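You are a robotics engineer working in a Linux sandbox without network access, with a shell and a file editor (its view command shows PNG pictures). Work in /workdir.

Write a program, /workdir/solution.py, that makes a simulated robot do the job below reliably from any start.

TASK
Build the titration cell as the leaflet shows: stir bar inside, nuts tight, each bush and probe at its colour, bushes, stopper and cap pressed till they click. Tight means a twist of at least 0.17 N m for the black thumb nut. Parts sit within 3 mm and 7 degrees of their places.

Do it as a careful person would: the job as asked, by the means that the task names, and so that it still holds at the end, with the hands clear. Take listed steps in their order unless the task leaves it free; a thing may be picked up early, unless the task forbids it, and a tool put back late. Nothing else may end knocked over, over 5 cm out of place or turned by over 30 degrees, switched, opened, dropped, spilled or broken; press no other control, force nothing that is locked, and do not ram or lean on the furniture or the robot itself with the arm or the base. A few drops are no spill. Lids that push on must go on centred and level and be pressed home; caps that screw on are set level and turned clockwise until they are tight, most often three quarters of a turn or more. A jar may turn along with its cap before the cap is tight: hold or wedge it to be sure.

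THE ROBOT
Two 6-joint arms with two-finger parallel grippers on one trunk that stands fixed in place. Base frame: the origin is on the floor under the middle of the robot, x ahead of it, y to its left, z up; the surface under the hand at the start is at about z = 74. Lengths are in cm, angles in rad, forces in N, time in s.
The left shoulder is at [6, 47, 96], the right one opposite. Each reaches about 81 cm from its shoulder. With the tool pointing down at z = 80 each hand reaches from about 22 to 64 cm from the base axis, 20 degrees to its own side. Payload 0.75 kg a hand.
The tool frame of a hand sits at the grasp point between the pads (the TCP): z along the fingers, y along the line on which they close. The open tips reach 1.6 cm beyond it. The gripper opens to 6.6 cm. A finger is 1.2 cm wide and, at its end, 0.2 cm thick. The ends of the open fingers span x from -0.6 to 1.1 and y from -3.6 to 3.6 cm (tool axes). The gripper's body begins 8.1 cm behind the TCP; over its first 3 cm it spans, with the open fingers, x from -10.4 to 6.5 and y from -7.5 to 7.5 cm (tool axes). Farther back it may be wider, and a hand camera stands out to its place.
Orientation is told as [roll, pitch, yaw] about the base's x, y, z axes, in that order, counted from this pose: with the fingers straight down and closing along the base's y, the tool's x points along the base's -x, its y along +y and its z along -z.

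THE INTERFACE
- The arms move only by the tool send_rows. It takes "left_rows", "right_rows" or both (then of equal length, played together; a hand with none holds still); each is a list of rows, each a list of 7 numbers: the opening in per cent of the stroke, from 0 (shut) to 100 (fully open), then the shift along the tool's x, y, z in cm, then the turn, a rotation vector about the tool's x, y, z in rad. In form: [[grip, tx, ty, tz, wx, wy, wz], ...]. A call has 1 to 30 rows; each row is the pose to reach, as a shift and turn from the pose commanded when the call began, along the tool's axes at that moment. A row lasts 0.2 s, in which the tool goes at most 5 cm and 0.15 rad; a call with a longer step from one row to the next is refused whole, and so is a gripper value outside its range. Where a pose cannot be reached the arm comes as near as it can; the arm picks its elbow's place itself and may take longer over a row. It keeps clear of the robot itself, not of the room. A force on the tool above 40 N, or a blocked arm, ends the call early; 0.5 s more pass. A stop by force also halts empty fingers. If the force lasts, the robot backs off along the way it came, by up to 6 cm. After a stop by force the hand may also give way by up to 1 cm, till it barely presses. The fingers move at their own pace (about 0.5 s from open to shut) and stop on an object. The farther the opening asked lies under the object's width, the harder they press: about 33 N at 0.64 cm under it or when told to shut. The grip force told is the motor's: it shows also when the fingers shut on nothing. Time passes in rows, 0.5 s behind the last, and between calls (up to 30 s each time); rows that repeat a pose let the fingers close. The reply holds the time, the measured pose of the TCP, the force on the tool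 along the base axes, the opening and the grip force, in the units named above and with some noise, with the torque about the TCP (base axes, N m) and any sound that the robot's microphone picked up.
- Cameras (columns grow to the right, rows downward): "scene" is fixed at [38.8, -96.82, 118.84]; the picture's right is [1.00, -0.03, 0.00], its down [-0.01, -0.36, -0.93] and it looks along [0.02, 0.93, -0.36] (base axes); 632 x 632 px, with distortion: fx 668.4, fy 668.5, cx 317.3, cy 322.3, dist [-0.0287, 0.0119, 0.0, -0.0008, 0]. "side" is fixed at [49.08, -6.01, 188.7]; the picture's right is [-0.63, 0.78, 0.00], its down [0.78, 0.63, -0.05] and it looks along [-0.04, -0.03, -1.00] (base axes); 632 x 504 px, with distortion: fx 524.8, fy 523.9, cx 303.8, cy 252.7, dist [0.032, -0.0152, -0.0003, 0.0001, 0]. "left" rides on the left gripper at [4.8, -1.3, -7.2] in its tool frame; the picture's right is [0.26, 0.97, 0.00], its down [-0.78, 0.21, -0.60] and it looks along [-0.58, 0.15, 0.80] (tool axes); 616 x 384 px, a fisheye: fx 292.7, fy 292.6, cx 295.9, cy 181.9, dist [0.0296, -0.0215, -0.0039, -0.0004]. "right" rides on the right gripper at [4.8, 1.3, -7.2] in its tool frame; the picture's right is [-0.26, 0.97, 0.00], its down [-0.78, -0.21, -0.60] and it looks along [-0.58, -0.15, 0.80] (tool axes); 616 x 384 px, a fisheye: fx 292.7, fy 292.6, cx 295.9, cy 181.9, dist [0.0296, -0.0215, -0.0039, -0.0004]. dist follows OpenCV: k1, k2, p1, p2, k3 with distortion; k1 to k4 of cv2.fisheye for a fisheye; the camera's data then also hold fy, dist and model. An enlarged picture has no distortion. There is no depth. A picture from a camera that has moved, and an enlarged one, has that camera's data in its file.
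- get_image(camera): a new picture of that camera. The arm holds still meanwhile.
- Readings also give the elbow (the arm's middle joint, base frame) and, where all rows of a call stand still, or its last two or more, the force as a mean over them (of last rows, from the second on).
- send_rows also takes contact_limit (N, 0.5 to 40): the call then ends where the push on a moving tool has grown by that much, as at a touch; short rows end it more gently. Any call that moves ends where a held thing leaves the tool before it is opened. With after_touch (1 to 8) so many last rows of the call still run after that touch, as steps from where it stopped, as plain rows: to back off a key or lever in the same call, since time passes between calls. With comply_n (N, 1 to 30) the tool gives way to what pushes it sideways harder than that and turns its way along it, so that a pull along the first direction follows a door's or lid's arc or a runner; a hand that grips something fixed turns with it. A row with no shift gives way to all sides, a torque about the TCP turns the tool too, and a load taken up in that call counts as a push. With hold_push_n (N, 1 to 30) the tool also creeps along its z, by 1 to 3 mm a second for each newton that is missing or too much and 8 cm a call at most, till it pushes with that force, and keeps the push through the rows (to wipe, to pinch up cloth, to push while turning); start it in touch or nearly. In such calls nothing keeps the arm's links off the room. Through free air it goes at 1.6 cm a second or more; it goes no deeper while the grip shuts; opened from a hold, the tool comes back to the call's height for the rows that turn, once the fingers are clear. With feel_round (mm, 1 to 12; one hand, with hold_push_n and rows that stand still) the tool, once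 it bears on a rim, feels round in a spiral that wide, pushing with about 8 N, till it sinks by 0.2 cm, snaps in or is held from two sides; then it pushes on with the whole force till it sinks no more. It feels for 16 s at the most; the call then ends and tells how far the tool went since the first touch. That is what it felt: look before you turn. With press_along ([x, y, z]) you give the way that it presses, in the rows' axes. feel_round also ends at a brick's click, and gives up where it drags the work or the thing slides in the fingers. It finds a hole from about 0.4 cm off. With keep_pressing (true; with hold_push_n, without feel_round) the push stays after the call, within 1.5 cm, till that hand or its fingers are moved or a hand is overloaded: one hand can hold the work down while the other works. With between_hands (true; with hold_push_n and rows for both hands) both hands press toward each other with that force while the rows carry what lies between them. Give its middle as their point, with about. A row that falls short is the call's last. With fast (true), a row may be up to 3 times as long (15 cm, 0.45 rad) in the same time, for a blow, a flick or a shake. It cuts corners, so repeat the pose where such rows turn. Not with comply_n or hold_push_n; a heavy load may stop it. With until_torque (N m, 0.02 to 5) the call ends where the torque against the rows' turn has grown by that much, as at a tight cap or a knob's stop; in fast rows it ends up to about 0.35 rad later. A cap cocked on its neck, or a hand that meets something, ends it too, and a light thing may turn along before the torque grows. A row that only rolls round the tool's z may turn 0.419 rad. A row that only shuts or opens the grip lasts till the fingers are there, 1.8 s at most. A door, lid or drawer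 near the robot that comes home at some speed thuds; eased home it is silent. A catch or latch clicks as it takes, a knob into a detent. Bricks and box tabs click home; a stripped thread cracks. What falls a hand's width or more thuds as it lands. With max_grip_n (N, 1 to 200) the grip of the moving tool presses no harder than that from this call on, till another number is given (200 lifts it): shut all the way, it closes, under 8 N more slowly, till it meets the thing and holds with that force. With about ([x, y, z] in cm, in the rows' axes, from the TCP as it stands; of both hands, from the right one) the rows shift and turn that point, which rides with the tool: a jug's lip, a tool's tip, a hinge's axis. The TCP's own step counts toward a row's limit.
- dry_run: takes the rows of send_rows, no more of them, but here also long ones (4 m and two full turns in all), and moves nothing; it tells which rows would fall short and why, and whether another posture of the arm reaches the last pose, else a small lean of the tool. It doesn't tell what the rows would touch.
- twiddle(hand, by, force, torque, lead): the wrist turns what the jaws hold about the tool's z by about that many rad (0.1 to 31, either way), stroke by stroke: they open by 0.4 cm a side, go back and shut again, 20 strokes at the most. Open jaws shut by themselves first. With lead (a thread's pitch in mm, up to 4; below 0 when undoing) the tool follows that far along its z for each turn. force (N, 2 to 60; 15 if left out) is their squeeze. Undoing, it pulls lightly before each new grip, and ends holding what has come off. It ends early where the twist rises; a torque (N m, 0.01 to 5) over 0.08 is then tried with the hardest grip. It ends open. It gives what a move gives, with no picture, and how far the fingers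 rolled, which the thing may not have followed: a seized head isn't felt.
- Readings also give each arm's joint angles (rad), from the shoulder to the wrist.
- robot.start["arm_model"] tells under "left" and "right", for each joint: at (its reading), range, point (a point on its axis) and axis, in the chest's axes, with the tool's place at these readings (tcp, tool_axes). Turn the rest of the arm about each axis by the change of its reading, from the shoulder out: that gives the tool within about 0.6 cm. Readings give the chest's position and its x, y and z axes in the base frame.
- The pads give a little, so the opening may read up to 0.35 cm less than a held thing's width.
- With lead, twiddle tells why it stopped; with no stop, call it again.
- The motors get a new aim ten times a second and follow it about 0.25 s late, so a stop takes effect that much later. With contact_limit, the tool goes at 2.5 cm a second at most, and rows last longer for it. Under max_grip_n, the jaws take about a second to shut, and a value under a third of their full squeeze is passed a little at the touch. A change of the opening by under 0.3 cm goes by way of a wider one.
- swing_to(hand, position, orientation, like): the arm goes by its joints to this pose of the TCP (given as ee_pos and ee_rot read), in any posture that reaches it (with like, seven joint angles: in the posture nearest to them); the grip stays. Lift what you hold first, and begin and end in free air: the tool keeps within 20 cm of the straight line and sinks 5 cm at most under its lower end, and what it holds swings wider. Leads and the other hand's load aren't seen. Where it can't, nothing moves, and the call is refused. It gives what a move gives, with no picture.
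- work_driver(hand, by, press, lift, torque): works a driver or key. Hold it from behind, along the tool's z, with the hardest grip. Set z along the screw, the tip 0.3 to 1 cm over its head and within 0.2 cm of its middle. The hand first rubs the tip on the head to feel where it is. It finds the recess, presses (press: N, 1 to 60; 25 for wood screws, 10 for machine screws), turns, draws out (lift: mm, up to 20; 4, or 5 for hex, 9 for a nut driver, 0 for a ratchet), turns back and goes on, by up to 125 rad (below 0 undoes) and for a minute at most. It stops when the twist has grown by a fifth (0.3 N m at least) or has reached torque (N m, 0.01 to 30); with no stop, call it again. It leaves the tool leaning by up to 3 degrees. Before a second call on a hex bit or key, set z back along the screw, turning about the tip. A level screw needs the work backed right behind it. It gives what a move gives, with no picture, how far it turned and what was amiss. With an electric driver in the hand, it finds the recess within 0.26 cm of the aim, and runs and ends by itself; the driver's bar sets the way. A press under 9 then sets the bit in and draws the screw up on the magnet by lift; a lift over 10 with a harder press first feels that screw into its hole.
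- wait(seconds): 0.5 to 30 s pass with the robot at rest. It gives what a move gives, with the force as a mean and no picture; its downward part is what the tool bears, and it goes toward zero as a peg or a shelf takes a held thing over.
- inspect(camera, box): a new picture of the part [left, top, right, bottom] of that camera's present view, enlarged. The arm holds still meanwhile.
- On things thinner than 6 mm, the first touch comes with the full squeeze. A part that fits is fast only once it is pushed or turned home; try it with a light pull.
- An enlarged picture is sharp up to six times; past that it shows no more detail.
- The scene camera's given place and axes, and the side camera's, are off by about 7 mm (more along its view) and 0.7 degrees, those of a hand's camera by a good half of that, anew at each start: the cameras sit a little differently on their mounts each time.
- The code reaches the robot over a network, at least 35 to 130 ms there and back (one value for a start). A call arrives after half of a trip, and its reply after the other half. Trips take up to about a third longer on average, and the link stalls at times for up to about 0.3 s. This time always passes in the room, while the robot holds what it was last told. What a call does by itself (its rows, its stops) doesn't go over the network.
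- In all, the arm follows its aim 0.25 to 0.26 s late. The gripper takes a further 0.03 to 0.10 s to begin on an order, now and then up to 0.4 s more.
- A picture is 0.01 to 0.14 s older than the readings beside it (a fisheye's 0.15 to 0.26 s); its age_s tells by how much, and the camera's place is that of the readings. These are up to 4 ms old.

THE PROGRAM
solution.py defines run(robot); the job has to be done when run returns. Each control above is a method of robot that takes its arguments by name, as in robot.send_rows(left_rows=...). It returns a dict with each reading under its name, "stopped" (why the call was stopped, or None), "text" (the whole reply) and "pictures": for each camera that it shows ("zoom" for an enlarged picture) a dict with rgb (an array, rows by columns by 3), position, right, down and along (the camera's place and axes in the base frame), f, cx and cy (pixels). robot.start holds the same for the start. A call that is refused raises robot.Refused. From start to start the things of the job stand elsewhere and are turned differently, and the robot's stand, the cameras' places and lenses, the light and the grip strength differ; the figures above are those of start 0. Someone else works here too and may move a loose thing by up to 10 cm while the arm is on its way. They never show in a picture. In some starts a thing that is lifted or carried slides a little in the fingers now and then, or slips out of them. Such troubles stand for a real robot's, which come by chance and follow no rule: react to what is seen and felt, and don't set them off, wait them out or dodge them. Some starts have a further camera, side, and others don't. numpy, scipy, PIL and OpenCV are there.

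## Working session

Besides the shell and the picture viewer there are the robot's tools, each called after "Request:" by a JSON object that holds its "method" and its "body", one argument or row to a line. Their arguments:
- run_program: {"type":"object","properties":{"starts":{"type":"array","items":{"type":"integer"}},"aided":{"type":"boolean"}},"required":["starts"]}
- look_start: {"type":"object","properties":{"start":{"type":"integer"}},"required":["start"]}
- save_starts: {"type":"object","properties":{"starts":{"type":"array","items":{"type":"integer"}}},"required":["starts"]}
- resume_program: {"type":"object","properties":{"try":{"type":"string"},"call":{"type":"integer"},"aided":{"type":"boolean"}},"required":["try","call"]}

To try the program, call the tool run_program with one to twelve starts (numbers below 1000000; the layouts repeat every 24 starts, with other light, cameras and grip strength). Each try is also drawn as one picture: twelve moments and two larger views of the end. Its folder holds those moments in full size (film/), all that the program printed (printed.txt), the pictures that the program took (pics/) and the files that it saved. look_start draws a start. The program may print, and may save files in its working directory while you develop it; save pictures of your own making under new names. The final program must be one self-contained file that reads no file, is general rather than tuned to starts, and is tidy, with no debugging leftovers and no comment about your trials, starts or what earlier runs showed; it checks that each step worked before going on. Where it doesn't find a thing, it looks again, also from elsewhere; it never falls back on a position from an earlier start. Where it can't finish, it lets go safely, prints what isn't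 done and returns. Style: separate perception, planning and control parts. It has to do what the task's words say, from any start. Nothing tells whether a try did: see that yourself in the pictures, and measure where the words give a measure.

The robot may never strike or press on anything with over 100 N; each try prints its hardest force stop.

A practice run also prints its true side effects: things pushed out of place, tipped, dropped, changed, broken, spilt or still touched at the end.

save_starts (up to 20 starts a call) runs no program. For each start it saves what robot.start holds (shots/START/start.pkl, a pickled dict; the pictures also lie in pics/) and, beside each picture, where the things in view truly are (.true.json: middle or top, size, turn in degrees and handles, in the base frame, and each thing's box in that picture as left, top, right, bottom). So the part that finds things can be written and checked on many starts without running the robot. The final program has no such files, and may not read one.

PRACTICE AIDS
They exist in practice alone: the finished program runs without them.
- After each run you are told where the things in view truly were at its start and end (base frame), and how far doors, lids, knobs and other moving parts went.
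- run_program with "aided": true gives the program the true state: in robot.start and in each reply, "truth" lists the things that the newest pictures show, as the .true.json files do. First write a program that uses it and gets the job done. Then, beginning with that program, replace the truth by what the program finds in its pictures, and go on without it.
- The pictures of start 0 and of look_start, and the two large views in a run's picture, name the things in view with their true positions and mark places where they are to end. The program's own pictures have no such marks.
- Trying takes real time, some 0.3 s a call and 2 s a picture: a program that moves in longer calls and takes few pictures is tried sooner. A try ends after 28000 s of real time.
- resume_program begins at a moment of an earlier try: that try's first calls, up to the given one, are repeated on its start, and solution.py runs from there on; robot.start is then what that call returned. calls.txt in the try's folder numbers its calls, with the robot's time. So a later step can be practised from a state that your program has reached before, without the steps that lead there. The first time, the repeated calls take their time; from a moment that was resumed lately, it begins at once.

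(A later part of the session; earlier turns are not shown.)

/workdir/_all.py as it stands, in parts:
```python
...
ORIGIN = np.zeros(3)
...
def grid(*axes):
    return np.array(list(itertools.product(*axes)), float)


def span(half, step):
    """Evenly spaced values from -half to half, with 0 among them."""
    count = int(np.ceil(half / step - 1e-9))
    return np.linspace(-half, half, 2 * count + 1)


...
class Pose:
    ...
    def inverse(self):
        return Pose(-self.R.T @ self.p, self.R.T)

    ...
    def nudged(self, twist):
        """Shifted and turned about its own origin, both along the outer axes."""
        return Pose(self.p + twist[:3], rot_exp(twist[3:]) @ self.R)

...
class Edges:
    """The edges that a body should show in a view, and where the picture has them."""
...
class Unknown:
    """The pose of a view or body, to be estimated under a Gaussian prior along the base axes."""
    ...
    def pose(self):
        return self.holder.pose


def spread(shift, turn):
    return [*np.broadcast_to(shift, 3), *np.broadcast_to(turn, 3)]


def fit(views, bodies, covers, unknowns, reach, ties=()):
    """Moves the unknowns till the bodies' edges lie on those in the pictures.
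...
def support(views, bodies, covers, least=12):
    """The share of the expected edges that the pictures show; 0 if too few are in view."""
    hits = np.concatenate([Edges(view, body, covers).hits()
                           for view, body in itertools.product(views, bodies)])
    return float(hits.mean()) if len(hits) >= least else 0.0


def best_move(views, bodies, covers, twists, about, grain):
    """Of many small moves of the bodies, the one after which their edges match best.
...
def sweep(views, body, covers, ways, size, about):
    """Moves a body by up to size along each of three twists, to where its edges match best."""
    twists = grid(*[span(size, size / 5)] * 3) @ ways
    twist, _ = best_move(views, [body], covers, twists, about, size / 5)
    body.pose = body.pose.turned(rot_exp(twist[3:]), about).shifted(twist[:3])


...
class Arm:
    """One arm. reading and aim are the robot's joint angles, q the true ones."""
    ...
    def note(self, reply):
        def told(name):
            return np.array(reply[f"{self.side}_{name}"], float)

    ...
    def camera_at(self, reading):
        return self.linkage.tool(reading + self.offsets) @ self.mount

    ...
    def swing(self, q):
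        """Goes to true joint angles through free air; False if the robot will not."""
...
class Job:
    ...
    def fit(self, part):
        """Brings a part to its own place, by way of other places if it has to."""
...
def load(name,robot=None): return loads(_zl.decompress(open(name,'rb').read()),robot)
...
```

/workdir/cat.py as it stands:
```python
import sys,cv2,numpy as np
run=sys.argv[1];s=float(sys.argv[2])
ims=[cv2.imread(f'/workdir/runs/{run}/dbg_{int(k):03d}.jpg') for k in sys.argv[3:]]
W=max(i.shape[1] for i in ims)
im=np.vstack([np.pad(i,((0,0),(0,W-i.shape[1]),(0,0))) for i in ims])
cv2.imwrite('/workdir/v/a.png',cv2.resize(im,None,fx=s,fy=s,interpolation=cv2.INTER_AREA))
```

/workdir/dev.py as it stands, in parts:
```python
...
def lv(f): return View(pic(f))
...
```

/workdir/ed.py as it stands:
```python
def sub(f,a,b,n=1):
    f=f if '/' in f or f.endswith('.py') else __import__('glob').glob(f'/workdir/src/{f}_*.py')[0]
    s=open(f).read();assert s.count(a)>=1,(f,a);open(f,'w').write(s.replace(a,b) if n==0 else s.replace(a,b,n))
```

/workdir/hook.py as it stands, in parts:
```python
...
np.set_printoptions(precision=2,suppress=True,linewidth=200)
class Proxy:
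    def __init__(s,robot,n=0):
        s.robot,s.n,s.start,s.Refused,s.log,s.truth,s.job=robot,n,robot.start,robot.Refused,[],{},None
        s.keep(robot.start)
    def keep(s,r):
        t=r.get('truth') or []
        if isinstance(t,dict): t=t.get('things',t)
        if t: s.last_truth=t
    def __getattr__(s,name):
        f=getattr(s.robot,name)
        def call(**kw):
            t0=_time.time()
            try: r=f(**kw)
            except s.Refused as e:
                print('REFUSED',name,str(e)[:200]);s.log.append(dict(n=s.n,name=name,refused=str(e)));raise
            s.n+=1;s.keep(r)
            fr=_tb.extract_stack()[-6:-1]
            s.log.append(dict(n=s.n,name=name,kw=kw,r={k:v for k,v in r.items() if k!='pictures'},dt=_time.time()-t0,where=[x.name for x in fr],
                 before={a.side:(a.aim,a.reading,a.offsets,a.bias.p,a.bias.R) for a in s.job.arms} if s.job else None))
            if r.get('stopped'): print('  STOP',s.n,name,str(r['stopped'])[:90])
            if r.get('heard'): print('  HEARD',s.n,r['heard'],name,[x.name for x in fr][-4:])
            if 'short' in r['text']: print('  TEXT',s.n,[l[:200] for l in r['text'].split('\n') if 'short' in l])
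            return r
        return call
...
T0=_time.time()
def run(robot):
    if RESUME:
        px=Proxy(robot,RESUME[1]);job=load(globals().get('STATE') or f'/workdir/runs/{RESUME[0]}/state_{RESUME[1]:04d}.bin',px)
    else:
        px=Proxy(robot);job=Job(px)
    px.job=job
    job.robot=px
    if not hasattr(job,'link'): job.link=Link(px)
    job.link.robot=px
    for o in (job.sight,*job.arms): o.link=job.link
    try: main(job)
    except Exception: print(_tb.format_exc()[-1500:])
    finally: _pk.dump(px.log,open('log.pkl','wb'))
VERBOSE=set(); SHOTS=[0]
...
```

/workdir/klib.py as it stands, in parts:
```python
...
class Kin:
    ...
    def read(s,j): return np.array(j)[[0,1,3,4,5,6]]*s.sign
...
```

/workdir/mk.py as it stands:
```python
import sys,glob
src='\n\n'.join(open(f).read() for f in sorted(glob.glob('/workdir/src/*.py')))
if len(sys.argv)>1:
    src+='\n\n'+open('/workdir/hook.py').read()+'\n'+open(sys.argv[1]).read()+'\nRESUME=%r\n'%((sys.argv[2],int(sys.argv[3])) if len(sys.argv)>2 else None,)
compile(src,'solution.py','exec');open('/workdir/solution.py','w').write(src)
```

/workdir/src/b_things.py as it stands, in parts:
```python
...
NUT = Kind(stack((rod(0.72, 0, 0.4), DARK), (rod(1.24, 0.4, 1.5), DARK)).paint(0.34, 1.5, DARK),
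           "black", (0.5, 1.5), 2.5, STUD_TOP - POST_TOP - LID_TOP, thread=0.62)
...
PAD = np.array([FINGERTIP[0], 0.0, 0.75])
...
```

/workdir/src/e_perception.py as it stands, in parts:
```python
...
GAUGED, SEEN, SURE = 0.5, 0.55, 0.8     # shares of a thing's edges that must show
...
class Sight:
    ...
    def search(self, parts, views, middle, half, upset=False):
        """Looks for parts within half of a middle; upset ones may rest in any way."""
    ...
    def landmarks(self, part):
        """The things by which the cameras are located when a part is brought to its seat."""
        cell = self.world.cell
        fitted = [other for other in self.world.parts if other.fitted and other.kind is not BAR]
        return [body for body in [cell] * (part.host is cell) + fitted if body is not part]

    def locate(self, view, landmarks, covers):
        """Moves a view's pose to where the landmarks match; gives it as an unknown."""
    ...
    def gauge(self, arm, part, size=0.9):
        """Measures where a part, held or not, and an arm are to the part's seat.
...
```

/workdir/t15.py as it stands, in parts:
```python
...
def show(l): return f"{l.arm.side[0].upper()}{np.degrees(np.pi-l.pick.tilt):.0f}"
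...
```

```bash
cd /workdir; cat > t28.py <<'E'
import pickle,numpy as np,sys
np.set_printoptions(precision=2,suppress=True,linewidth=200)
L=pickle.load(open(sys.argv[1]+'/log.pkl','rb'))
a,b=int(sys.argv[2]),int(sys.argv[3])
for e in L:
    if a<=e['n']<=b and 'r' in e:
        r=e['r']
        print(e['n'],e['name'],e['where'][-4:-1],[k for k in e['kw']][:1],r.get('time'),*[(s[0],r.get(s+'_ee_pos')) for s in('left','right')],r.get('heard'))
E
python3 t28.py runs/021_start24 208 250; grep -n "" runs/021_start24/calls.txt | sed -n 228,246p | cut -c1-200; ls runs/021_start24/pics | sed -n 1,200p | tr '\n' ' ' | cut -c1-2500
```

```text
208 send_rows ['enter', 'track', 'send'] ['right_rows'] 273.0 ('l', [33.63, 17.94, 100.18]) ('r', [45.38, 2.66, 88.56]) None
209 send_rows ['glide', 'track', 'send'] ['right_rows'] 274.4 ('l', [33.64, 17.94, 100.18]) ('r', [45.4, 2.69, 87.84]) None
210 send_rows ['push_home', 'press', 'send'] ['right_rows'] 275.7 ('l', [33.64, 17.94, 100.18]) ('r', [45.35, 2.72, 87.72]) snap
211 send_rows ['release', 'press', 'send'] ['right_rows'] 276.9 ('l', [33.64, 17.94, 100.18]) ('r', [45.35, 2.73, 87.72]) None
212 send_rows ['release', 'open_to', 'send'] ['right_rows'] 278.3 ('l', [33.64, 17.94, 100.18]) ('r', [45.28, 2.63, 87.25]) None
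213 send_rows ['glide', 'track', 'send'] ['right_rows'] 279.6 ('l', [33.65, 17.93, 100.18]) ('r', [45.37, 2.74, 89.96]) None
214 inspect ['gauge', 'look_at_seat', 'zoom'] ['camera'] None ('l', None) ('r', None) None
215 inspect ['gauge', 'look_at_seat', 'zoom'] ['camera'] None ('l', None) ('r', None) None
216 send_rows ['glide', 'track', 'send'] ['right_rows'] 282.3 ('l', [33.65, 17.93, 100.18]) ('r', [45.46, 2.75, 94.36]) None
217 swing_to ['stand_by', 'travel', 'swing'] ['hand'] 285.0 ('l', [33.65, 17.93, 100.18]) ('r', [32.22, -17.51, 99.86]) None
218 send_rows ['glide', 'track', 'send'] ['right_rows'] 286.2 ('l', [33.66, 17.93, 100.18]) ('r', [32.35, -17.49, 100.04]) None
219 swing_to ['reach', 'travel', 'swing'] ['hand'] 288.2 ('l', [49.08, 15.54, 82.55]) ('r', [32.37, -17.47, 100.13]) None
220 send_rows ['glide', 'track', 'send'] ['left_rows'] 289.4 ('l', [48.93, 15.54, 80.47]) ('r', [32.38, -17.46, 100.17]) None
221 send_rows ['pick', 'open_to', 'send'] ['left_rows'] 290.4 ('l', [48.96, 15.62, 80.4]) ('r', [32.39, -17.47, 100.21]) None
222 inspect ['pick', 'spot', 'zoom'] ['camera'] None ('l', None) ('r', None) None
223 send_rows ['glide', 'track', 'send'] ['left_rows'] 292.1 ('l', [49.11, 15.52, 77.13]) ('r', [32.41, -17.46, 100.26]) None
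224 send_rows ['grasp', 'shut', 'send'] ['left_rows'] 293.1 ('l', [49.28, 15.37, 77.24]) ('r', [32.42, -17.43, 100.27]) None
225 send_rows ['glide', 'track', 'send'] ['left_rows'] 294.4 ('l', [49.54, 15.29, 81.19]) ('r', [32.43, -17.42, 100.3]) None
226 send_rows ['glide', 'track', 'send'] ['left_rows'] 296.6 ('l', [49.75, 15.35, 93.34]) ('r', [32.44, -17.43, 100.34]) None
227 swing_to ['reach', 'travel', 'swing'] ['hand'] 298.4 ('l', [49.12, -3.55, 92.69]) ('r', [32.45, -17.43, 100.38]) None
228 send_rows ['glide', 'track', 'send'] ['left_rows'] 299.7 ('l', [49.1, -3.47, 88.81]) ('r', [32.47, -17.4, 100.41]) None
229 inspect ['gauge', 'look_at_seat', 'zoom'] ['camera'] None ('l', None) ('r', None) None
230 inspect ['gauge', 'look_at_seat', 'zoom'] ['camera'] None ('l', None) ('r', None) None
231 send_rows ['glide', 'track', 'send'] ['left_rows'] 301.6 ('l', [49.19, -3.62, 88.51]) ('r', [32.47, -17.4, 100.44]) None
232 send_rows ['settle', 'track', 'send'] ['left_rows'] 302.7 ('l', [49.36, -3.45, 88.45]) ('r', [32.48, -17.4, 100.45]) None
233 send_rows ['settle', 'track', 'send'] ['left_rows'] 303.8 ('l', [49.39, -3.49, 88.49]) ('r', [32.48, -17.4, 100.46]) None
234 send_rows ['settle', 'track', 'send'] ['left_rows'] 304.8 ('l', [49.3, -3.4, 88.28]) ('r', [32.46, -17.41, 100.47]) None
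235 send_rows ['settle', 'track', 'send'] ['left_rows'] 305.9 ('l', [49.32, -3.54, 89.28]) ('r', [32.47, -17.41, 100.49]) None
236 send_rows ['settle', 'track', 'send'] ['left_rows'] 307.0 ('l', [49.25, -3.49, 88.54]) ('r', [32.47, -17.4, 100.5]) None
237 send_rows ['enter', 'track', 'send'] ['left_rows'] 308.2 ('l', [49.27, -3.5, 88.08]) ('r', [32.47, -17.4, 100.51]) None
238 send_rows ['glide', 'track', 'send'] ['left_rows'] 309.7 ('l', [49.33, -3.52, 87.61]) ('r', [32.48, -17.4, 100.52]) None
239 send_rows ['glide', 'track', 'send'] ['left_rows'] 310.8 ('l', [49.31, -3.42, 87.12]) ('r', [32.48, -17.38, 100.54]) snap
240 send_rows ['push_home', 'press', 'send'] ['left_rows'] 312.0 ('l', [49.32, -3.42, 87.12]) ('r', [32.48, -17.38, 100.55]) None
241 send_rows ['release', 'press', 'send'] ['left_rows'] 313.2 ('l', [49.31, -3.42, 87.12]) ('r', [32.48, -17.38, 100.56]) None
242 send_rows ['release', 'open_to', 'send'] ['left_rows'] 314.3 ('l', [49.09, -3.29, 86.66]) ('r', [32.49, -17.38, 100.57]) None
243 send_rows ['glide', 'track', 'send'] ['left_rows'] 315.8 ('l', [48.97, -3.38, 89.49]) ('r', [32.49, -17.38, 100.58]) None
244 inspect ['gauge', 'look_at_seat', 'zoom'] ['camera'] None ('l', None) ('r', None) None
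245 inspect ['gauge', 'look_at_seat', 'zoom'] ['camera'] None ('l', None) ('r', None) None
246 inspect ['gauge', 'look_at_seat', 'zoom'] ['camera'] None ('l', None) ('r', None) None
247 inspect ['gauge', 'look_at_seat', 'zoom'] ['camera'] None ('l', None) ('r', None) None
248 wait ['assemble', 'persist', 'take_stock'] ['seconds'] 319.9 ('l', [49.01, -3.45, 89.75]) ('r', [32.5, -17.4, 100.6]) None
249 send_rows ['glide', 'track', 'send'] ['left_rows'] 321.2 ('l', [48.93, -3.43, 92.66]) ('r', [32.5, -17.4, 100.61]) None
250 swing_to ['stand_by', 'travel', 'swing'] ['hand'] 324.0 ('l', [33.4, 18.11, 99.94]) ('r', [32.51, -17.4, 100.62]) None
228:228 299.7 s send_rows
229:229 299.8 s inspect
230:230 299.9 s inspect
231:231 301.6 s send_rows
232:232 302.7 s send_rows
233:233 303.8 s send_rows
234:234 304.8 s send_rows
235:235 305.9 s send_rows
236:236 307.0 s send_rows
237:237 308.2 s send_rows
238:238 309.7 s send_rows
239:239 310.8 s send_rows
240:240 312.0 s send_rows
241:241 313.2 s send_rows
242:242 314.3 s send_rows
243:243 315.8 s send_rows
244:244 315.9 s inspect
245:245 316.0 s inspect
246:246 317.0 s inspect
000_left.json 000_left.png 000_right.json 000_right.png 000_scene.json 000_scene.png 000_side.json 000_side.png 001_scene.json 001_scene.png 007_left.json 007_left.png 011_left.json 011_left.png 015_left.json 015_left.png 018_left.json 018_left.png 022_left.json 022_left.png 025_left.json 025_left.png 029_left.json 029_left.png 032_left.json 032_left.png 036_left.json 036_left.png 042_right.json 042_right.png 046_right.json 046_right.png 049_right.json 049_right.png 053_right.json 053_right.png 056_right.json 056_right.png 060_right.json 060_right.png 063_right.json 063_right.png 067_right.json 067_right.png 070_right.json 070_right.png 075_zoom.json 075_zoom.png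 095_zoom.json 095_zoom.png 105_zoom.json 105_zoom.png 106_zoom.json 106_zoom.png 123_zoom.json 123_zoom.png 124_zoom.json 124_zoom.png 139_zoom.json 139_zoom.png 140_zoom.json 140_zoom.png 146_zoom.json 146_zoom.png 152_left.json 152_left.png 155_left.json 155_left.png 158_left.json 158_left.png 167_zoom.json 167_zoom.png 175_zoom.json 175_zoom.png 176_zoom.json 176_zoom.png 187_zoom.json 187_zoom.png 188_zoom.json 188_zoom.png 195_zoom.json 195_zoom.png 203_zoom.json 203_zoom.png 204_zoom.json 204_zoom.png 214_zoom.json 214_zoom.png 215_zoom.json 215_zoom.png 223_zoom.json 223_zoom.png 231_zoom.json 231_zoom.png 232_zoom.json 232_zoom.png 247_zoom.json 247_zoom.png 248_zoom.json 248_zoom.png 255_zoom.json 255_zoom.png 263_zoom.json 263_zoom.png 264_zoom.json 264_zoom.png 279_zoom.json 279_zoom.png 280_zoom.json 280_zoom.png 281_zoom.json 281_zoom.png 282_zoom.json 282_zoom.png 291_right.json 291_right.png 294_right.json 294_right.png 297_right.json 297_right.png 300_right.json 300_right.png 303_right.json 303_right.png 307_right.json 307_right.png 310_right.json 310_right.png 313_right.json 313_right.png 316_right.json 316_right.png 322_left.json 322_left.png 326_left.json 326_left.png 329_left.json 329_left.png 334_right.json 334_right.png 337_right.json 337_right.png 341_right.json 341_right.png 346_left.json 346_left.png 349_left.json 349_left.png 352_left.json 352_left.png 359_right.json 359_right.png 362_right.json 362_right.png 365_right.json 365_right.png 368_right.json 368_right.png 371_right.json 371_right.png 374_right.json 374_right.png 377_right.json 377_right.png 381_right.json 381_right.png 384_right.json 384_right.png 389_left.json 389_left.png 392_left.json 392_left.png 395_left.json 395_left.png 401_right.json 401_right.png 404_right.json 404_right.png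 407_right.json 407_right.pn
```

```bash
cd /workdir; for k in 263 264 279 280 281 282; do python3 -c "
import json,numpy as np
p=json.load(open('runs/021_start24/pics/${k}_zoom.json'));print($k,{k:(np.round(v,3).tolist() if not isinstance(v,str) and v is not None else v) for k,v in p.items()})"; done; python3 cat.py 021_start24 0.8 17 18 19
```

```text
263 {'position': [42.73, 1.22, 92.83], 'right': [0.562, 0.823, -0.084], 'down': [0.398, -0.18, 0.9], 'along': [0.725, -0.539, -0.428], 'f': 575.7, 'cx': 258.0, 'cy': 456.4, 'age_s': 0.188}
264 {'position': [26.28, -23.63, 100.45], 'right': [-0.698, 0.706, 0.116], 'down': [0.063, -0.101, 0.993], 'along': [0.713, 0.701, 0.026], 'f': 1811.8, 'cx': 410.6, 'cy': 1237.5, 'age_s': 0.165}
279 {'position': [42.72, 1.34, 93.65], 'right': [0.56, 0.821, -0.112], 'down': [0.425, -0.168, 0.89], 'along': [0.712, -0.546, -0.442], 'f': 649.4, 'cx': 222.1, 'cy': 507.0, 'age_s': 0.163}
280 {'position': [26.32, -23.62, 100.6], 'right': [-0.698, 0.707, 0.117], 'down': [0.061, -0.104, 0.993], 'along': [0.714, 0.7, 0.03], 'f': 1797.6, 'cx': 424.7, 'cy': 1273.6, 'age_s': 0.183}
281 {'position': [42.71, 1.33, 93.72], 'right': [0.56, 0.821, -0.113], 'down': [0.424, -0.166, 0.89], 'along': [0.712, -0.546, -0.441], 'f': 649.4, 'cx': 222.1, 'cy': 507.0, 'age_s': 0.18}
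282 {'position': [26.32, -23.62, 100.61], 'right': [-0.698, 0.707, 0.117], 'down': [0.061, -0.104, 0.993], 'along': [0.714, 0.7, 0.03], 'f': 1797.6, 'cx': 424.7, 'cy': 1273.6, 'age_s': 0.167}
```

View /workdir/v/a.png

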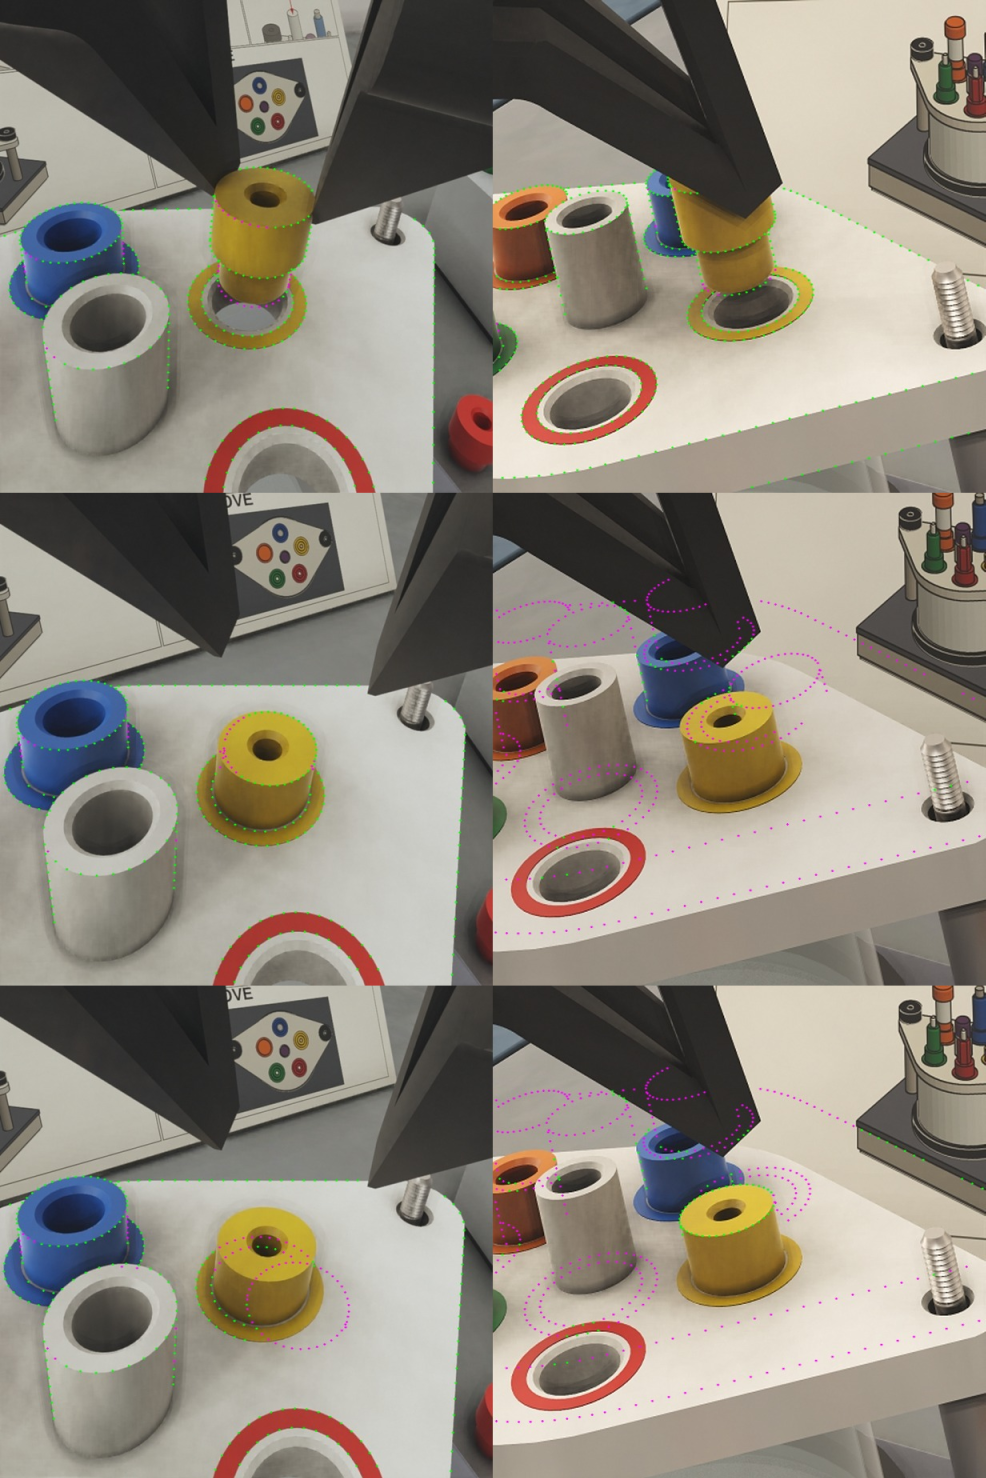

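```bash
cd /workdir; export OMP_NUM_THREADS=1; cat > t29.py <<'E'
from dev import *
R='runs/021_start24'
job=load(R+'/state_0215.bin')
W=job.world
arms={a.side:a for a in job.arms}
def view_of(k,side):
    v=lv(f'{R}/pics/{k:03d}_zoom.png');a=arms[side]
    tool=v.told@a.told_mount.inverse()
    return v,a
L=pickle.load(open(R+'/log.pkl','rb'))
ins=[e for e in L if e['name']=='inspect']
files=sorted(glob.glob(R+'/pics/*_zoom.png'))
for e,f in zip(ins,files):
    if 'gauge' not in e['where']: continue
    side=e['kw']['camera'];a=arms[side]
    aim,reading,off,bp,bR=e['before'][side]
    v=lv(f);v.pose=a.camera_at(reading);p0=v.pose
    lid=[p for p in W.parts if p.name=='lid'][0]
    if e['n']<118: continue
    shifts = grid(span(2.0, 0.1), span(2.0, 0.1), [0]) @ v.pose.R.T
    tw,sc=best_move([v],[lid],[],np.c_[shifts,0*shifts],ORIGIN,0.1)
    v.pose=v.pose.nudged(-tw)
    cam=Unknown(v,spread(0.2,0.008));fit([v],[lid],[],[cam],0.15)
    pt=lid.middle
    d=v.pose.inverse()(pt)-p0.inverse()(pt)
    print(e['n'],side,'dist %.0f'%np.linalg.norm(pt-v.pose.p),d,'sup %.2f'%support([v],[lid],[]),'bias',bp.round(2), (reading*1000).round(0))
E
python3 t29.py
```

```text
118 right dist 34 [ 0.09  0.1  -0.06] sup 0.97 bias [0. 0. 0.] [ 823.   97. 1709.   10. 1225.  -37.]
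148 right dist 8 [-0.06  0.05  0.04] sup 0.91 bias [0. 0. 0.] [ 904.  805. 1006. -164.  722.  105.]
149 left dist 35 [0.01 0.36 0.21] sup 0.87 bias [0. 0. 0.] [-783. -273. 2362. -420.  122.  507.]
159 right dist 9 [-0.03  0.05 -0.01] sup 0.89 bias [-0.07  0.2  -0.03] [ 904.  804.  991. -143.  750.   82.]
160 left dist 35 [-0.03  0.47  0.18] sup 0.89 bias [0. 0. 0.] [-783. -273. 2362. -420.  122.  507.]
174 left dist 8 [0.05 0.12 0.01] sup 0.79 bias [0. 0. 0.] [-880.  734. 1198.  468.  557. -613.]
175 right dist 35 [ 0.51 -0.14  0.09] sup 0.92 bias [0. 0. 0.] [ 828. -285. 2376.  284.  112. -424.]
184 left dist 9 [ 0.08  0.1  -0.07] sup 0.70 bias [-0.    0.3  -0.13] [-876.  718. 1186.  421.  570. -593.]
185 right dist 35 [ 0.61 -0.17  0.04] sup 0.87 bias [0. 0. 0.] [ 828. -285. 2376.  284.  112. -424.]
199 right dist 12 [ 0.14  0.04 -0.07] sup 0.66 bias [0. 0. 0.] [1025.  841.  898. -464. 1063.  833.]
200 left dist 35 [ 0.08 -0.35 -0.47] sup 0.71 bias [0. 0. 0.] [-786. -275. 2362. -437.  122.  519.]
214 right dist 13 [ 0.09  0.05 -0.03] sup 0.75 bias [ 0.21  0.1  -0.17] [1014.  856.  841. -411. 1112.  831.]
215 left dist 35 [ 0.04 -0.41 -0.49] sup 0.76 bias [0. 0. 0.] [-786. -275. 2362. -437.  122.  519.]
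229 left dist 9 [ 0.04  0.13 -0.02] sup 0.77 bias [0. 0. 0.] [-882.  898.  795.   72.  959.  -72.]
230 right dist 35 [-0.1  -0.66 -0.27] sup 0.78 bias [0. 0. 0.] [ 828. -288. 2375.  265.  106. -401.]
244 left dist 10 [ 0.07  0.11 -0.02] sup 0.80 bias [-0.08  0.47 -0.1 ] [-872.  894.  775.   30.  990.  -54.]
245 right dist 35 [-0.11 -0.88 -0.4 ] sup 0.77 bias [0. 0. 0.] [ 828. -288. 2375.  265.  106. -401.]
246 left dist 10 [ 0.09  0.05 -0.01] sup 0.77 bias [-0.08  0.47 -0.1 ] [-872.  894.  775.   30.  990.  -54.]
247 right dist 35 [-0.11 -0.89 -0.4 ] sup 0.78 bias [0. 0. 0.] [ 828. -288. 2375.  265.  106. -401.]
```

```bash
cd /workdir; for r in runs/021_start24 runs/0*_start27; do echo $r; ls -l --time-style=full-iso $r | awk '{print $7,$9}' | sort | sed -n '2p;3p;$p'; grep "^\[" $r/printed.txt | tail -2; done; nproc; free -m; du -sh runs; df -h /workdir | tail -1
```

```text
runs/021_start24
00:00:00.000000000 calls.txt
00:00:00.000000000 film.png
18:45:28.818362918 film
[185] t=203 cpu=35 blue bush
[215] t=232 cpu=37 green bush
runs/021_start27
00:00:00.000000000 calls.txt
00:00:00.000000000 film.png
18:39:04.174340054 film
[138] t=145 cpu=30 lid
[166] t=172 cpu=32 orange bush
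2
               total        used        free      shared  buff/cache   available
Mem:            3991         330        3392          13         491        3661
Swap:              0           0           0
700M	runs
/dev/vda        252G  2.4G   79G   3% /
```

```bash
cd /workdir; cp -r src bak/src_c6a; cat ed.py; cat > e2.py <<'E'
from ed import sub
sub('g','''    """Passes calls to the robot, and counts the latches that are heard to take and let go."""

    def __init__(self, robot):
        self.robot, self.start, self.latches = robot, robot.start, 0
''','''    """Passes calls to the robot, hands the readings to the arms and counts the clicks heard."""

    def __init__(self, robot):
        self.robot, self.start, self.latches = robot, robot.start, 0
        self.arms = [Arm(self, "left"), Arm(self, "right")]
        self.arms[0].other, self.arms[1].other = self.arms[::-1]
''')
sub('g','''        heard = str(reply.get("heard"))
''','''        for arm in self.arms:
            if f"{arm.side}_ee_pos" in reply:
                arm.note(reply)
        heard = str(reply.get("heard"))
''')
sub('g','''        """Notes the reply to a move toward an aim; False if the move was cut short."""
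        self.note(reply)
''','''        """Checks the reply to a move toward an aim; False if the move was cut short."""
''')
sub('g','''    def swing(self, q):
        """Goes to true joint angles through free air; False if the robot will not."""''','''    def swing(self, q, splits=2):
        """Goes to true joint angles through free air, in parts if need be; False if refused."""''')
sub('g','''        except Refusal:
            return False
''','''        except Refusal:
            return splits > 0 and all(self.swing(stop, splits - 1) for stop in ((self.q + q) / 2, q))
''')
sub('h','''        self.arms = [Arm(self.link, "left"), Arm(self.link, "right")]
        self.arms[0].other, self.arms[1].other = self.arms[::-1]
''','''        self.arms = self.link.arms
''')
sub('h','''        reply = self.link("wait", seconds=1.5)
        for arm in self.arms:
            arm.note(reply)
''','''        self.link("wait", seconds=1.5)
        for arm in self.arms:
''')
sub('e','''        camera = Unknown(view, spread(0.2, 0.008))
        if sum(len(Edges(view, body, covers)) for body in landmarks) < 40:
            return camera
        shifts = grid(span(0.6, 0.1), span(0.6, 0.1), span(0.4, 0.4)) @ view.pose.R.T
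        twist, _ = best_move([view], landmarks, covers, np.c_[shifts, 0 * shifts], ORIGIN, 0.1)
        view.pose = view.pose.nudged(-twist)
        fit([view], landmarks, covers, [camera], 0.15)
        return camera
''','''        camera = Unknown(view, spread(0.2, 0.008))
        if sum(len(Edges(view, body, covers)) for body in landmarks) < 40:
            return camera
        for size in (slack * (0.35 + 0.025 * np.linalg.norm(landmarks[0].middle - view.pose.p)), 0.2):
            shifts = grid(span(size, size / 9), span(size, size / 9), span(0.4, 0.4)) @ view.pose.R.T
            twist, _ = best_move([view], landmarks, covers, np.c_[shifts, 0 * shifts], ORIGIN, size / 9)
            view.pose = view.pose.nudged(-twist)
        fit([view], landmarks, covers, [camera], 0.15)
        return camera
''')
sub('e','''    def locate(self, view, landmarks, covers):''','''    def locate(self, view, landmarks, covers, slack):''')
sub('e','''    def gauge(self, arm, part, size=0.9):
        """Measures where a part, held or not, and an arm are to the part's seat.

        The part may be off by size. Returns False if it or the seat fails to show.
        """''','''    def gauge(self, arm, part, slack=1.0):
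        """Measures where a part, held or not, and an arm are to the part's seat.

        slack widens the search. Returns False if the part or the seat fails to show.
        """''')
sub('e','''        cameras = [self.locate(view, landmarks, covers) for view in views]
''','''        cameras = [self.locate(view, landmarks, covers, slack) for view in views]
        if slack > 1.0 and support(views[1:], landmarks, covers) < GAUGED:
            views, cameras = views[:1], cameras[:1]
''')
sub('e','sweep(views, body, covers, slides, size, tool(PAD))','sweep(views, body, covers, slides, 0.9 * slack, tool(PAD))')
sub('e','sweep(views, body, covers, moves[:3], size, body.middle)','sweep(views, body, covers, moves[:3], 0.9 * slack, body.middle)')
sub('e','''        shares = [support(views, bodies, covers) for bodies in ([body], landmarks)]
''','''        shares = [support(views, [body], covers), *(support([v], landmarks, covers) for v in views)]
''')
sub('e','''            return size < 1.0 and self.gauge(arm, part, 2 * size)''','''            return slack == 1.0 and self.gauge(arm, part, 2.0)''')
E
python3 e2.py
python3 - <<'E'
s=open('/workdir/hook.py').read()
s=s.replace("""class Proxy:""","""import builtins as _bi
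_LOGF=[None]
def print(*a,loud=False):
    if _LOGF[0] is None: _LOGF[0]=open('dev.txt','a') if _os.environ.get('NOLOG') is None and 'RESUME' in globals() else False
    if _LOGF[0]: _bi.print(*a,file=_LOGF[0],flush=True)
    if loud or not _LOGF[0] or str(a[0]).startswith(('TROUBLE','Giving','Not done','Traceback','REFUSED','The ')): _bi.print(*a)
class Proxy:""")
s=s.replace("""    job.link.robot=px
""","""    job.link.robot=px;job.link.arms=job.arms
""")
s=s.replace("except Exception: print(_tb.format_exc()[-1500:])","except Exception: print(_tb.format_exc()[-1500:],loud=True)")
s=s.replace("finally: _pk.dump(px.log,open('log.pkl','wb'))","finally: _pk.dump(px.log,open('log.pkl','wb'));print('end',px.n,'t=%.0f'%(_time.time()-T0),_time.strftime('%H:%M:%S',_time.gmtime(T0)),loud=True)")
open('/workdir/hook.py','w').write(s)
E
cat > x/nonut.py <<'E'
VERBOSE={'grip','enter'}
def main(job):
    job.world.steps=[s for s in job.world.steps if s[0].kind is not NUT]
    job.undone={k:v for k,v in job.undone.items() if 'nut' not in k}
    job.run()
E
python3 mk.py x/nonut.py
```

```text
def sub(f,a,b,n=1):
    f=f if '/' in f or f.endswith('.py') else __import__('glob').glob(f'/workdir/src/{f}_*.py')[0]
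    s=open(f).read();assert s.count(a)>=1,(f,a);open(f,'w').write(s.replace(a,b) if n==0 else s.replace(a,b,n))
```

Request:
{"method": "run_program", "body": {
  "starts": [0,3],
  "aided": true
}}

```text
start 0: the program ran to its end; ended at 178 s after 148 calls; force stops 0; side effects: none; picture: runs/022_start0/film.png
truly, at the start (base frame, cm): long stir bar middle [27.4, 15.9, 74.5], turned 41.0 degrees; cell lid middle [54.6, 26.5, 75.5], turned -7.0 degrees; blue electrode middle [53.4, -27.3, 79.8], turned -107.0 degrees; yellow temperature probe middle [49.4, -23.4, 79.4], turned -107.0 degrees; red dosing tip middle [47.9, -28.2, 79.6], turned -107.0 degrees; green gas frit middle [54.9, -22.5, 79.4], turned -107.0 degrees; orange drying tube middle [51.9, -32.1, 81.3], turned -107.0 degrees; black thumb nut middle [34.1, 28.2, 74.7], turned -102.0 degrees; black thumb nut middle [31.6, 21.1, 74.7], turned 143.0 degrees; blue port bush middle [36.2, 17.4, 75.1], turned -122.0 degrees; yellow port bush middle [49.1, 15.7, 75.1], turned -141.0 degrees; red port bush middle [46.8, -13.2, 75.1], turned 161.0 degrees; green port bush middle [59.0, -39.7, 75.1], turned -51.0 degrees; orange port bush middle [33.2, 4.5, 75.1], turned -75.0 degrees; orange drying tube cap middle [39.1, -24.1, 74.6], turned 71.0 degrees; purple stopper middle [37.3, -9.4, 75.5], turned 72.0 degrees
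truly, at the end (base frame, cm): long stir bar middle [47.9, -0.8, 78.3], turned 120.0 degrees; cell lid middle [54.8, 26.2, 75.5], turned -7.0 degrees; blue electrode middle [53.4, -27.3, 79.8], turned -107.0 degrees; yellow temperature probe middle [49.4, -23.4, 79.4], turned -107.0 degrees; red dosing tip middle [47.9, -28.2, 79.6], turned -107.0 degrees; green gas frit middle [54.9, -22.5, 79.4], turned -107.0 degrees; orange drying tube middle [51.9, -32.1, 81.3], turned -107.0 degrees; black thumb nut middle [34.1, 28.2, 74.7], turned -102.0 degrees; black thumb nut middle [31.6, 21.1, 74.7], turned 143.0 degrees; blue port bush middle [36.2, 17.4, 75.1], turned -122.0 degrees; yellow port bush middle [49.1, 15.7, 75.1], turned -141.0 degrees; red port bush middle [46.8, -13.2, 75.1], turned 161.0 degrees; green port bush middle [59.0, -39.7, 75.1], turned -51.0 degrees; orange port bush middle [33.2, 4.5, 75.1], turned -75.0 degrees; orange drying tube cap middle [39.1, -24.1, 74.6], turned 71.0 degrees; purple stopper middle [37.3, -9.4, 75.5], turned 72.0 degrees
TROUBLE the lid does not show at its seat
TROUBLE the lid does not show at its seat
TROUBLE the lid does not show at its seat
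TROUBLE the lid does not show at its seat
TROUBLE the lid does not show at its seat
TROUBLE the lid does not show at its seat
TROUBLE the lid does not show at its seat
Giving up: the lid does not show at its seat
Not done: the lid is not in place
Not done: the blue bush is not in place
Not done: the orange bush is not in place
Not done: the green bush is not in place
Not done: the red bush is not in place
Not done: the yellow bush is not in place
Not done: the stopper is not in place
Not done: the blue probe is not in place
Not done: the yellow probe is not in place
Not done: the green probe is not in place
Not done: the red probe is not in place
Not done: the orange probe is not in place
Not done: the cap is not in place
end 148 t=175 18:49:39

start 3: the program ran to its end; ended at 202 s after 170 calls; force stops 0; side effects: none; picture: runs/022_start3/film.png
truly, at the start (base frame, cm): long stir bar middle [35.5, 12.1, 74.5], turned -63.0 degrees; cell lid middle [58.5, 22.4, 75.5], turned 88.0 degrees; blue electrode middle [58.5, -29.5, 79.8], turned -104.0 degrees; yellow temperature probe middle [54.2, -25.8, 79.4], turned -104.0 degrees; red dosing tip middle [53.0, -30.7, 79.6], turned -104.0 degrees; green gas frit middle [59.7, -24.6, 79.4], turned -104.0 degrees; orange drying tube middle [57.3, -34.3, 81.3], turned -104.0 degrees; black thumb nut middle [31.1, 26.9, 74.7], turned -28.0 degrees; black thumb nut middle [42.7, 14.3, 74.7], turned 5.0 degrees; blue port bush middle [27.9, 19.8, 75.1], turned 143.0 degrees; yellow port bush middle [40.8, 22.0, 75.1], turned -114.0 degrees; red port bush middle [50.2, -17.6, 75.1], turned -95.0 degrees; green port bush middle [45.0, -24.6, 75.1], turned -111.0 degrees; orange port bush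 middle [44.2, 8.3, 75.1], turned -143.0 degrees; orange drying tube cap middle [40.4, -39.4, 74.6], turned 82.0 degrees; purple stopper middle [35.6, -9.1, 75.5], turned -100.0 degrees
truly, at the end (base frame, cm): long stir bar middle [50.1, -5.1, 78.3], turned -25.0 degrees; cell lid middle [55.6, 20.4, 75.5], turned 28.0 degrees; blue electrode middle [58.5, -29.5, 79.8], turned -104.0 degrees; yellow temperature probe middle [54.2, -25.8, 79.4], turned -104.0 degrees; red dosing tip middle [53.0, -30.7, 79.6], turned -104.0 degrees; green gas frit middle [59.7, -24.6, 79.4], turned -104.0 degrees; orange drying tube middle [57.3, -34.3, 81.3], turned -104.0 degrees; black thumb nut middle [31.1, 26.9, 74.7], turned -28.0 degrees; black thumb nut middle [42.7, 14.3, 74.7], turned 5.0 degrees; blue port bush middle [27.9, 19.8, 75.1], turned 143.0 degrees; yellow port bush middle [40.8, 22.0, 75.1], turned -114.0 degrees; red port bush middle [50.2, -17.6, 75.1], turned -95.0 degrees; green port bush middle [45.0, -24.6, 75.1], turned -111.0 degrees; orange port bush middle [44.2, 8.3, 75.1], turned -143.0 degrees; orange drying tube cap middle [40.4, -39.4, 74.6], turned 82.0 degrees; purple stopper middle [35.6, -9.1, 75.5], turned -100.0 degrees
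TROUBLE the lid does not show at its seat
TROUBLE the lid does not show at its seat
TROUBLE the lid does not show at its seat
TROUBLE the lid does not show at its seat
TROUBLE the lid does not show at its seat
TROUBLE the lid does not show at its seat
TROUBLE the lid does not show at its seat
Giving up: the lid does not show at its seat
Not done: the lid is not in place
Not done: the blue bush is not in place
Not done: the orange bush is not in place
Not done: the green bush is not in place
Not done: the red bush is not in place
Not done: the yellow bush is not in place
Not done: the stopper is not in place
Not done: the blue probe is not in place
Not done: the yellow probe is not in place
Not done: the green probe is not in place
Not done: the red probe is not in place
Not done: the orange probe is not in place
Not done: the cap is not in place
end 170 t=188 18:49:39
```

```bash
cd /workdir; grep -h gauge runs/022_start0/dev.txt runs/022_start3/dev.txt | head -30 | tr '\n' ';'; python3 cat.py 022_start0 0.7 3 4
```

```text
  gauge#3 lid [0.99 0.   0.9 ];  gauge#4 lid [0.98 0.   0.9 ];  gauge#5 lid [0.98 0.   0.91];  gauge#6 lid [0.99 0.   0.9 ];  gauge#7 lid [0.99 0.   0.9 ];  gauge#8 lid [0.99 0.   0.89];  gauge#9 lid [0.98 0.   0.9 ];  gauge#10 lid [0.98 0.   0.91];  gauge#11 lid [0.99 0.   0.9 ];  gauge#12 lid [0.99 0.   0.89];  gauge#13 lid [0.99 0.   0.9 ];  gauge#14 lid [0.99 0.   0.89];  gauge#15 lid [0.98 0.   0.91];  gauge#16 lid [0.99 0.   0.9 ];  gauge#4 lid [0.99 0.   0.83];  gauge#5 lid [0.99 0.   0.84];  gauge#6 lid [0.99 0.   0.84];  gauge#7 lid [0.99 0.   0.85];  gauge#8 lid [0.99 0.   0.85];  gauge#9 lid [0.99 0.   0.85];  gauge#10 lid [0.99 0.   0.85];  gauge#11 lid [0.99 0.   0.85];  gauge#12 lid [0.99 0.   0.86];  gauge#13 lid [0.99 0.   0.85];  gauge#14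 lid [0.99 0.   0.84];  gauge#15 lid [0.99 0.   0.84];  gauge#16 lid [0.99 0.   0.84];  gauge#17 lid [0.99 0.   0.85];
```

View /workdir/v/a.png

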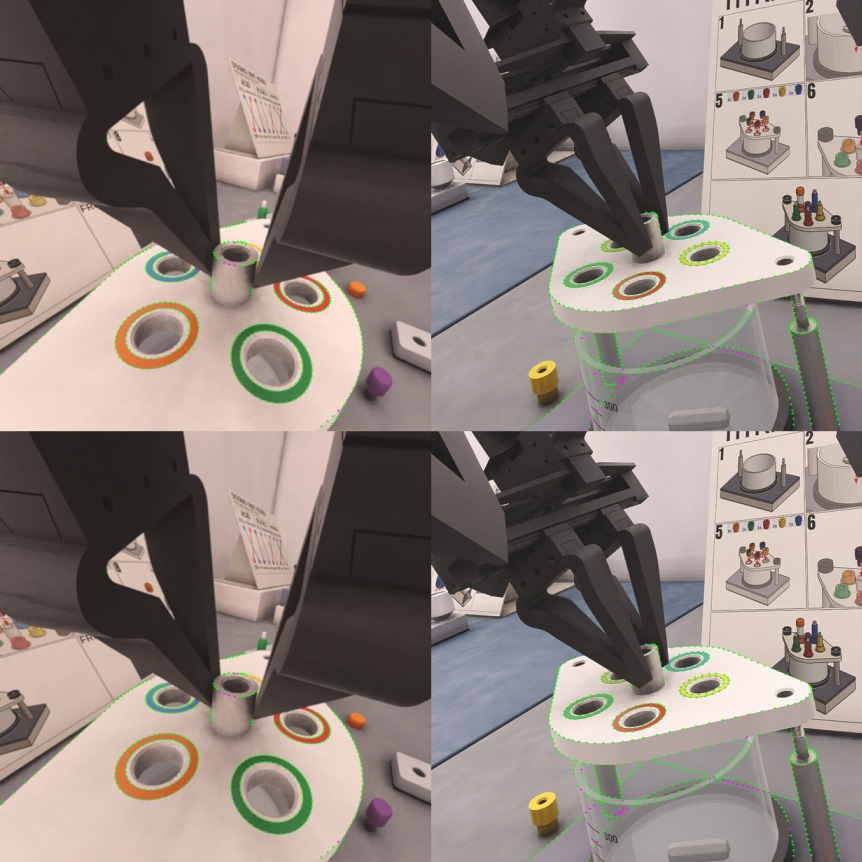

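```bash
cd /workdir; cat > e2.py <<'E'
from ed import sub
sub('e','''        camera = Unknown(view, spread(0.2, 0.008))
        if sum(len(Edges(view, body, covers)) for body in landmarks) < 40:
            return camera
        for size''','''        camera = Unknown(view, spread(0.2, 0.008))
        if not in_sight(view, landmarks, covers):
            return camera
        for size''')
sub('e','''        if slack > 1.0 and support(views[1:], landmarks, covers) < GAUGED:
''','''        if slack > 1.0 and in_sight(own, landmarks, covers) and support(views[1:], landmarks, covers) < GAUGED:
''')
sub('e','''        shares = [support(views, [body], covers), *(support([v], landmarks, covers) for v in views)]
''','''        shares = [support(views, [body], covers), support(views, landmarks, covers),
                  *(support([v], landmarks, covers) for v in views if in_sight(v, landmarks, covers))]
''')
sub('d','''def best_move(''','''def in_sight(view, bodies, covers, least=40):
    """Whether a view should show enough of some bodies' edges to be located by them."""
    return sum(len(Edges(view, body, covers)) for body in bodies) >= least


def best_move(''')
sub('e','''        if len(Edges(located, self.cell, [])) < 120:''','''        if not in_sight(located, [self.cell], [], 120):''')
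E
python3 e2.py; python3 mk.py x/nonut.py
```

```text
(no output)
```

Request:
{"method": "run_program", "body": {
  "starts": [0,3],
  "aided": true
}}

```text
start 0: the program ran to its end; ended at 1121 s after 887 calls; force stops 0; side effects: none; picture: runs/023_start0/film.png
truly, at the start (base frame, cm): long stir bar middle [27.4, 15.9, 74.5], turned 41.0 degrees; cell lid middle [54.6, 26.5, 75.5], turned -7.0 degrees; blue electrode middle [53.4, -27.3, 79.8], turned -107.0 degrees; yellow temperature probe middle [49.4, -23.4, 79.4], turned -107.0 degrees; red dosing tip middle [47.9, -28.2, 79.6], turned -107.0 degrees; green gas frit middle [54.9, -22.5, 79.4], turned -107.0 degrees; orange drying tube middle [51.9, -32.1, 81.3], turned -107.0 degrees; black thumb nut middle [34.1, 28.2, 74.7], turned -102.0 degrees; black thumb nut middle [31.6, 21.1, 74.7], turned 143.0 degrees; blue port bush middle [36.2, 17.4, 75.1], turned -122.0 degrees; yellow port bush middle [49.1, 15.7, 75.1], turned -141.0 degrees; red port bush middle [46.8, -13.2, 75.1], turned 161.0 degrees; green port bush middle [59.0, -39.7, 75.1], turned -51.0 degrees; orange port bush middle [33.2, 4.5, 75.1], turned -75.0 degrees; orange drying tube cap middle [39.1, -24.1, 74.6], turned 71.0 degrees; purple stopper middle [37.3, -9.4, 75.5], turned 72.0 degrees
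truly, at the end (base frame, cm): long stir bar middle [48.4, -0.5, 78.3], turned 119.0 degrees; cell lid middle [48.0, 0.0, 85.5], turned -90.0 degrees; blue electrode middle [51.3, 0.0, 85.3], turned -85.0 degrees; yellow temperature probe middle [49.0, -3.1, 84.9], turned -77.0 degrees; red dosing tip middle [45.4, -2.0, 85.1], turned -124.0 degrees; green gas frit middle [45.3, 1.9, 84.9], turned -102.0 degrees; orange drying tube middle [49.0, 3.1, 86.8], turned 42.0 degrees; black thumb nut middle [34.1, 28.2, 74.7], turned -102.0 degrees; black thumb nut middle [31.6, 21.1, 74.7], turned 143.0 degrees; blue port bush middle [51.3, 0.0, 85.2], turned -93.0 degrees; yellow port bush middle [49.0, -3.1, 85.2], turned -172.0 degrees; red port bush middle [45.4, -1.9, 85.2], turned -172.0 degrees; green port bush middle [45.4, 1.9, 85.2], turned -77.0 degrees; orange port bush middle [49.0, 3.1, 85.2], turned -102.0 degrees; orange drying tube cap middle [49.0, 3.1, 90.4], turned -168.0 degrees; purple stopper middle [48.0, 0.0, 87.1], turned 59.0 degrees
TROUBLE the cap is not in its seat
TROUBLE the cap is not in its seat
TROUBLE the cap is not in its seat
TROUBLE the cap is not in its seat
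TROUBLE the cap is not in its seat
TROUBLE the cap is not in its seat
TROUBLE the cap is not in its seat
Giving up: the cap is not in its seat
Not done: the cap is not in place
end 887 t=1322 18:53:47

start 3: the program ran to its end; ended at 1039 s after 835 calls; force stops 0; side effects: none; picture: runs/023_start3/film.png
truly, at the start (base frame, cm): long stir bar middle [35.5, 12.1, 74.5], turned -63.0 degrees; cell lid middle [58.5, 22.4, 75.5], turned 88.0 degrees; blue electrode middle [58.5, -29.5, 79.8], turned -104.0 degrees; yellow temperature probe middle [54.2, -25.8, 79.4], turned -104.0 degrees; red dosing tip middle [53.0, -30.7, 79.6], turned -104.0 degrees; green gas frit middle [59.7, -24.6, 79.4], turned -104.0 degrees; orange drying tube middle [57.3, -34.3, 81.3], turned -104.0 degrees; black thumb nut middle [31.1, 26.9, 74.7], turned -28.0 degrees; black thumb nut middle [42.7, 14.3, 74.7], turned 5.0 degrees; blue port bush middle [27.9, 19.8, 75.1], turned 143.0 degrees; yellow port bush middle [40.8, 22.0, 75.1], turned -114.0 degrees; red port bush middle [50.2, -17.6, 75.1], turned -95.0 degrees; green port bush middle [45.0, -24.6, 75.1], turned -111.0 degrees; orange port bush middle [44.2, 8.3, 75.1], turned -143.0 degrees; orange drying tube cap middle [40.4, -39.4, 74.6], turned 82.0 degrees; purple stopper middle [35.6, -9.1, 75.5], turned -100.0 degrees
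truly, at the end (base frame, cm): long stir bar middle [49.8, -5.9, 78.3], turned -16.0 degrees; cell lid middle [47.9, -5.0, 85.5], turned -90.0 degrees; blue electrode middle [51.2, -5.0, 85.2], turned -63.0 degrees; yellow temperature probe middle [49.0, -8.2, 84.9], turned 133.0 degrees; red dosing tip middle [45.3, -7.0, 85.1], turned -71.0 degrees; green gas frit middle [45.3, -3.1, 84.8], turned -81.0 degrees; orange drying tube middle [48.9, -1.9, 86.7], turned 114.0 degrees; black thumb nut middle [31.1, 26.9, 74.7], turned -28.0 degrees; black thumb nut middle [42.7, 14.3, 74.7], turned 5.0 degrees; blue port bush middle [51.2, -5.0, 85.1], turned -135.0 degrees; yellow port bush middle [49.0, -8.2, 85.2], turned -118.0 degrees; red port bush middle [45.3, -7.0, 85.2], turned -145.0 degrees; green port bush middle [45.3, -3.1, 85.1], turned -141.0 degrees; orange port bush middle [48.9, -1.9, 85.1], turned -88.0 degrees; orange drying tube cap middle [48.9, -1.9, 90.3], turned -61.0 degrees; purple stopper middle [47.9, -5.0, 87.1], turned -99.0 degrees
REFUSED swing_to it found no way there; nothing moved
REFUSED swing_to it found no way there; nothing moved
REFUSED swing_to it found no way there; nothing moved
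REFUSED swing_to it found no way there; nothing moved
REFUSED swing_to it found no way there; nothing moved
TROUBLE the cap is not in its seat
TROUBLE the cap is not in its seat
TROUBLE the cap is not in its seat
TROUBLE the cap is not in its seat
TROUBLE the cap is not in its seat
TROUBLE the cap is not in its seat
TROUBLE the cap is not in its seat
Giving up: the cap is not in its seat
Not done: the cap is not in place
end 830 t=1197 18:53:47
```

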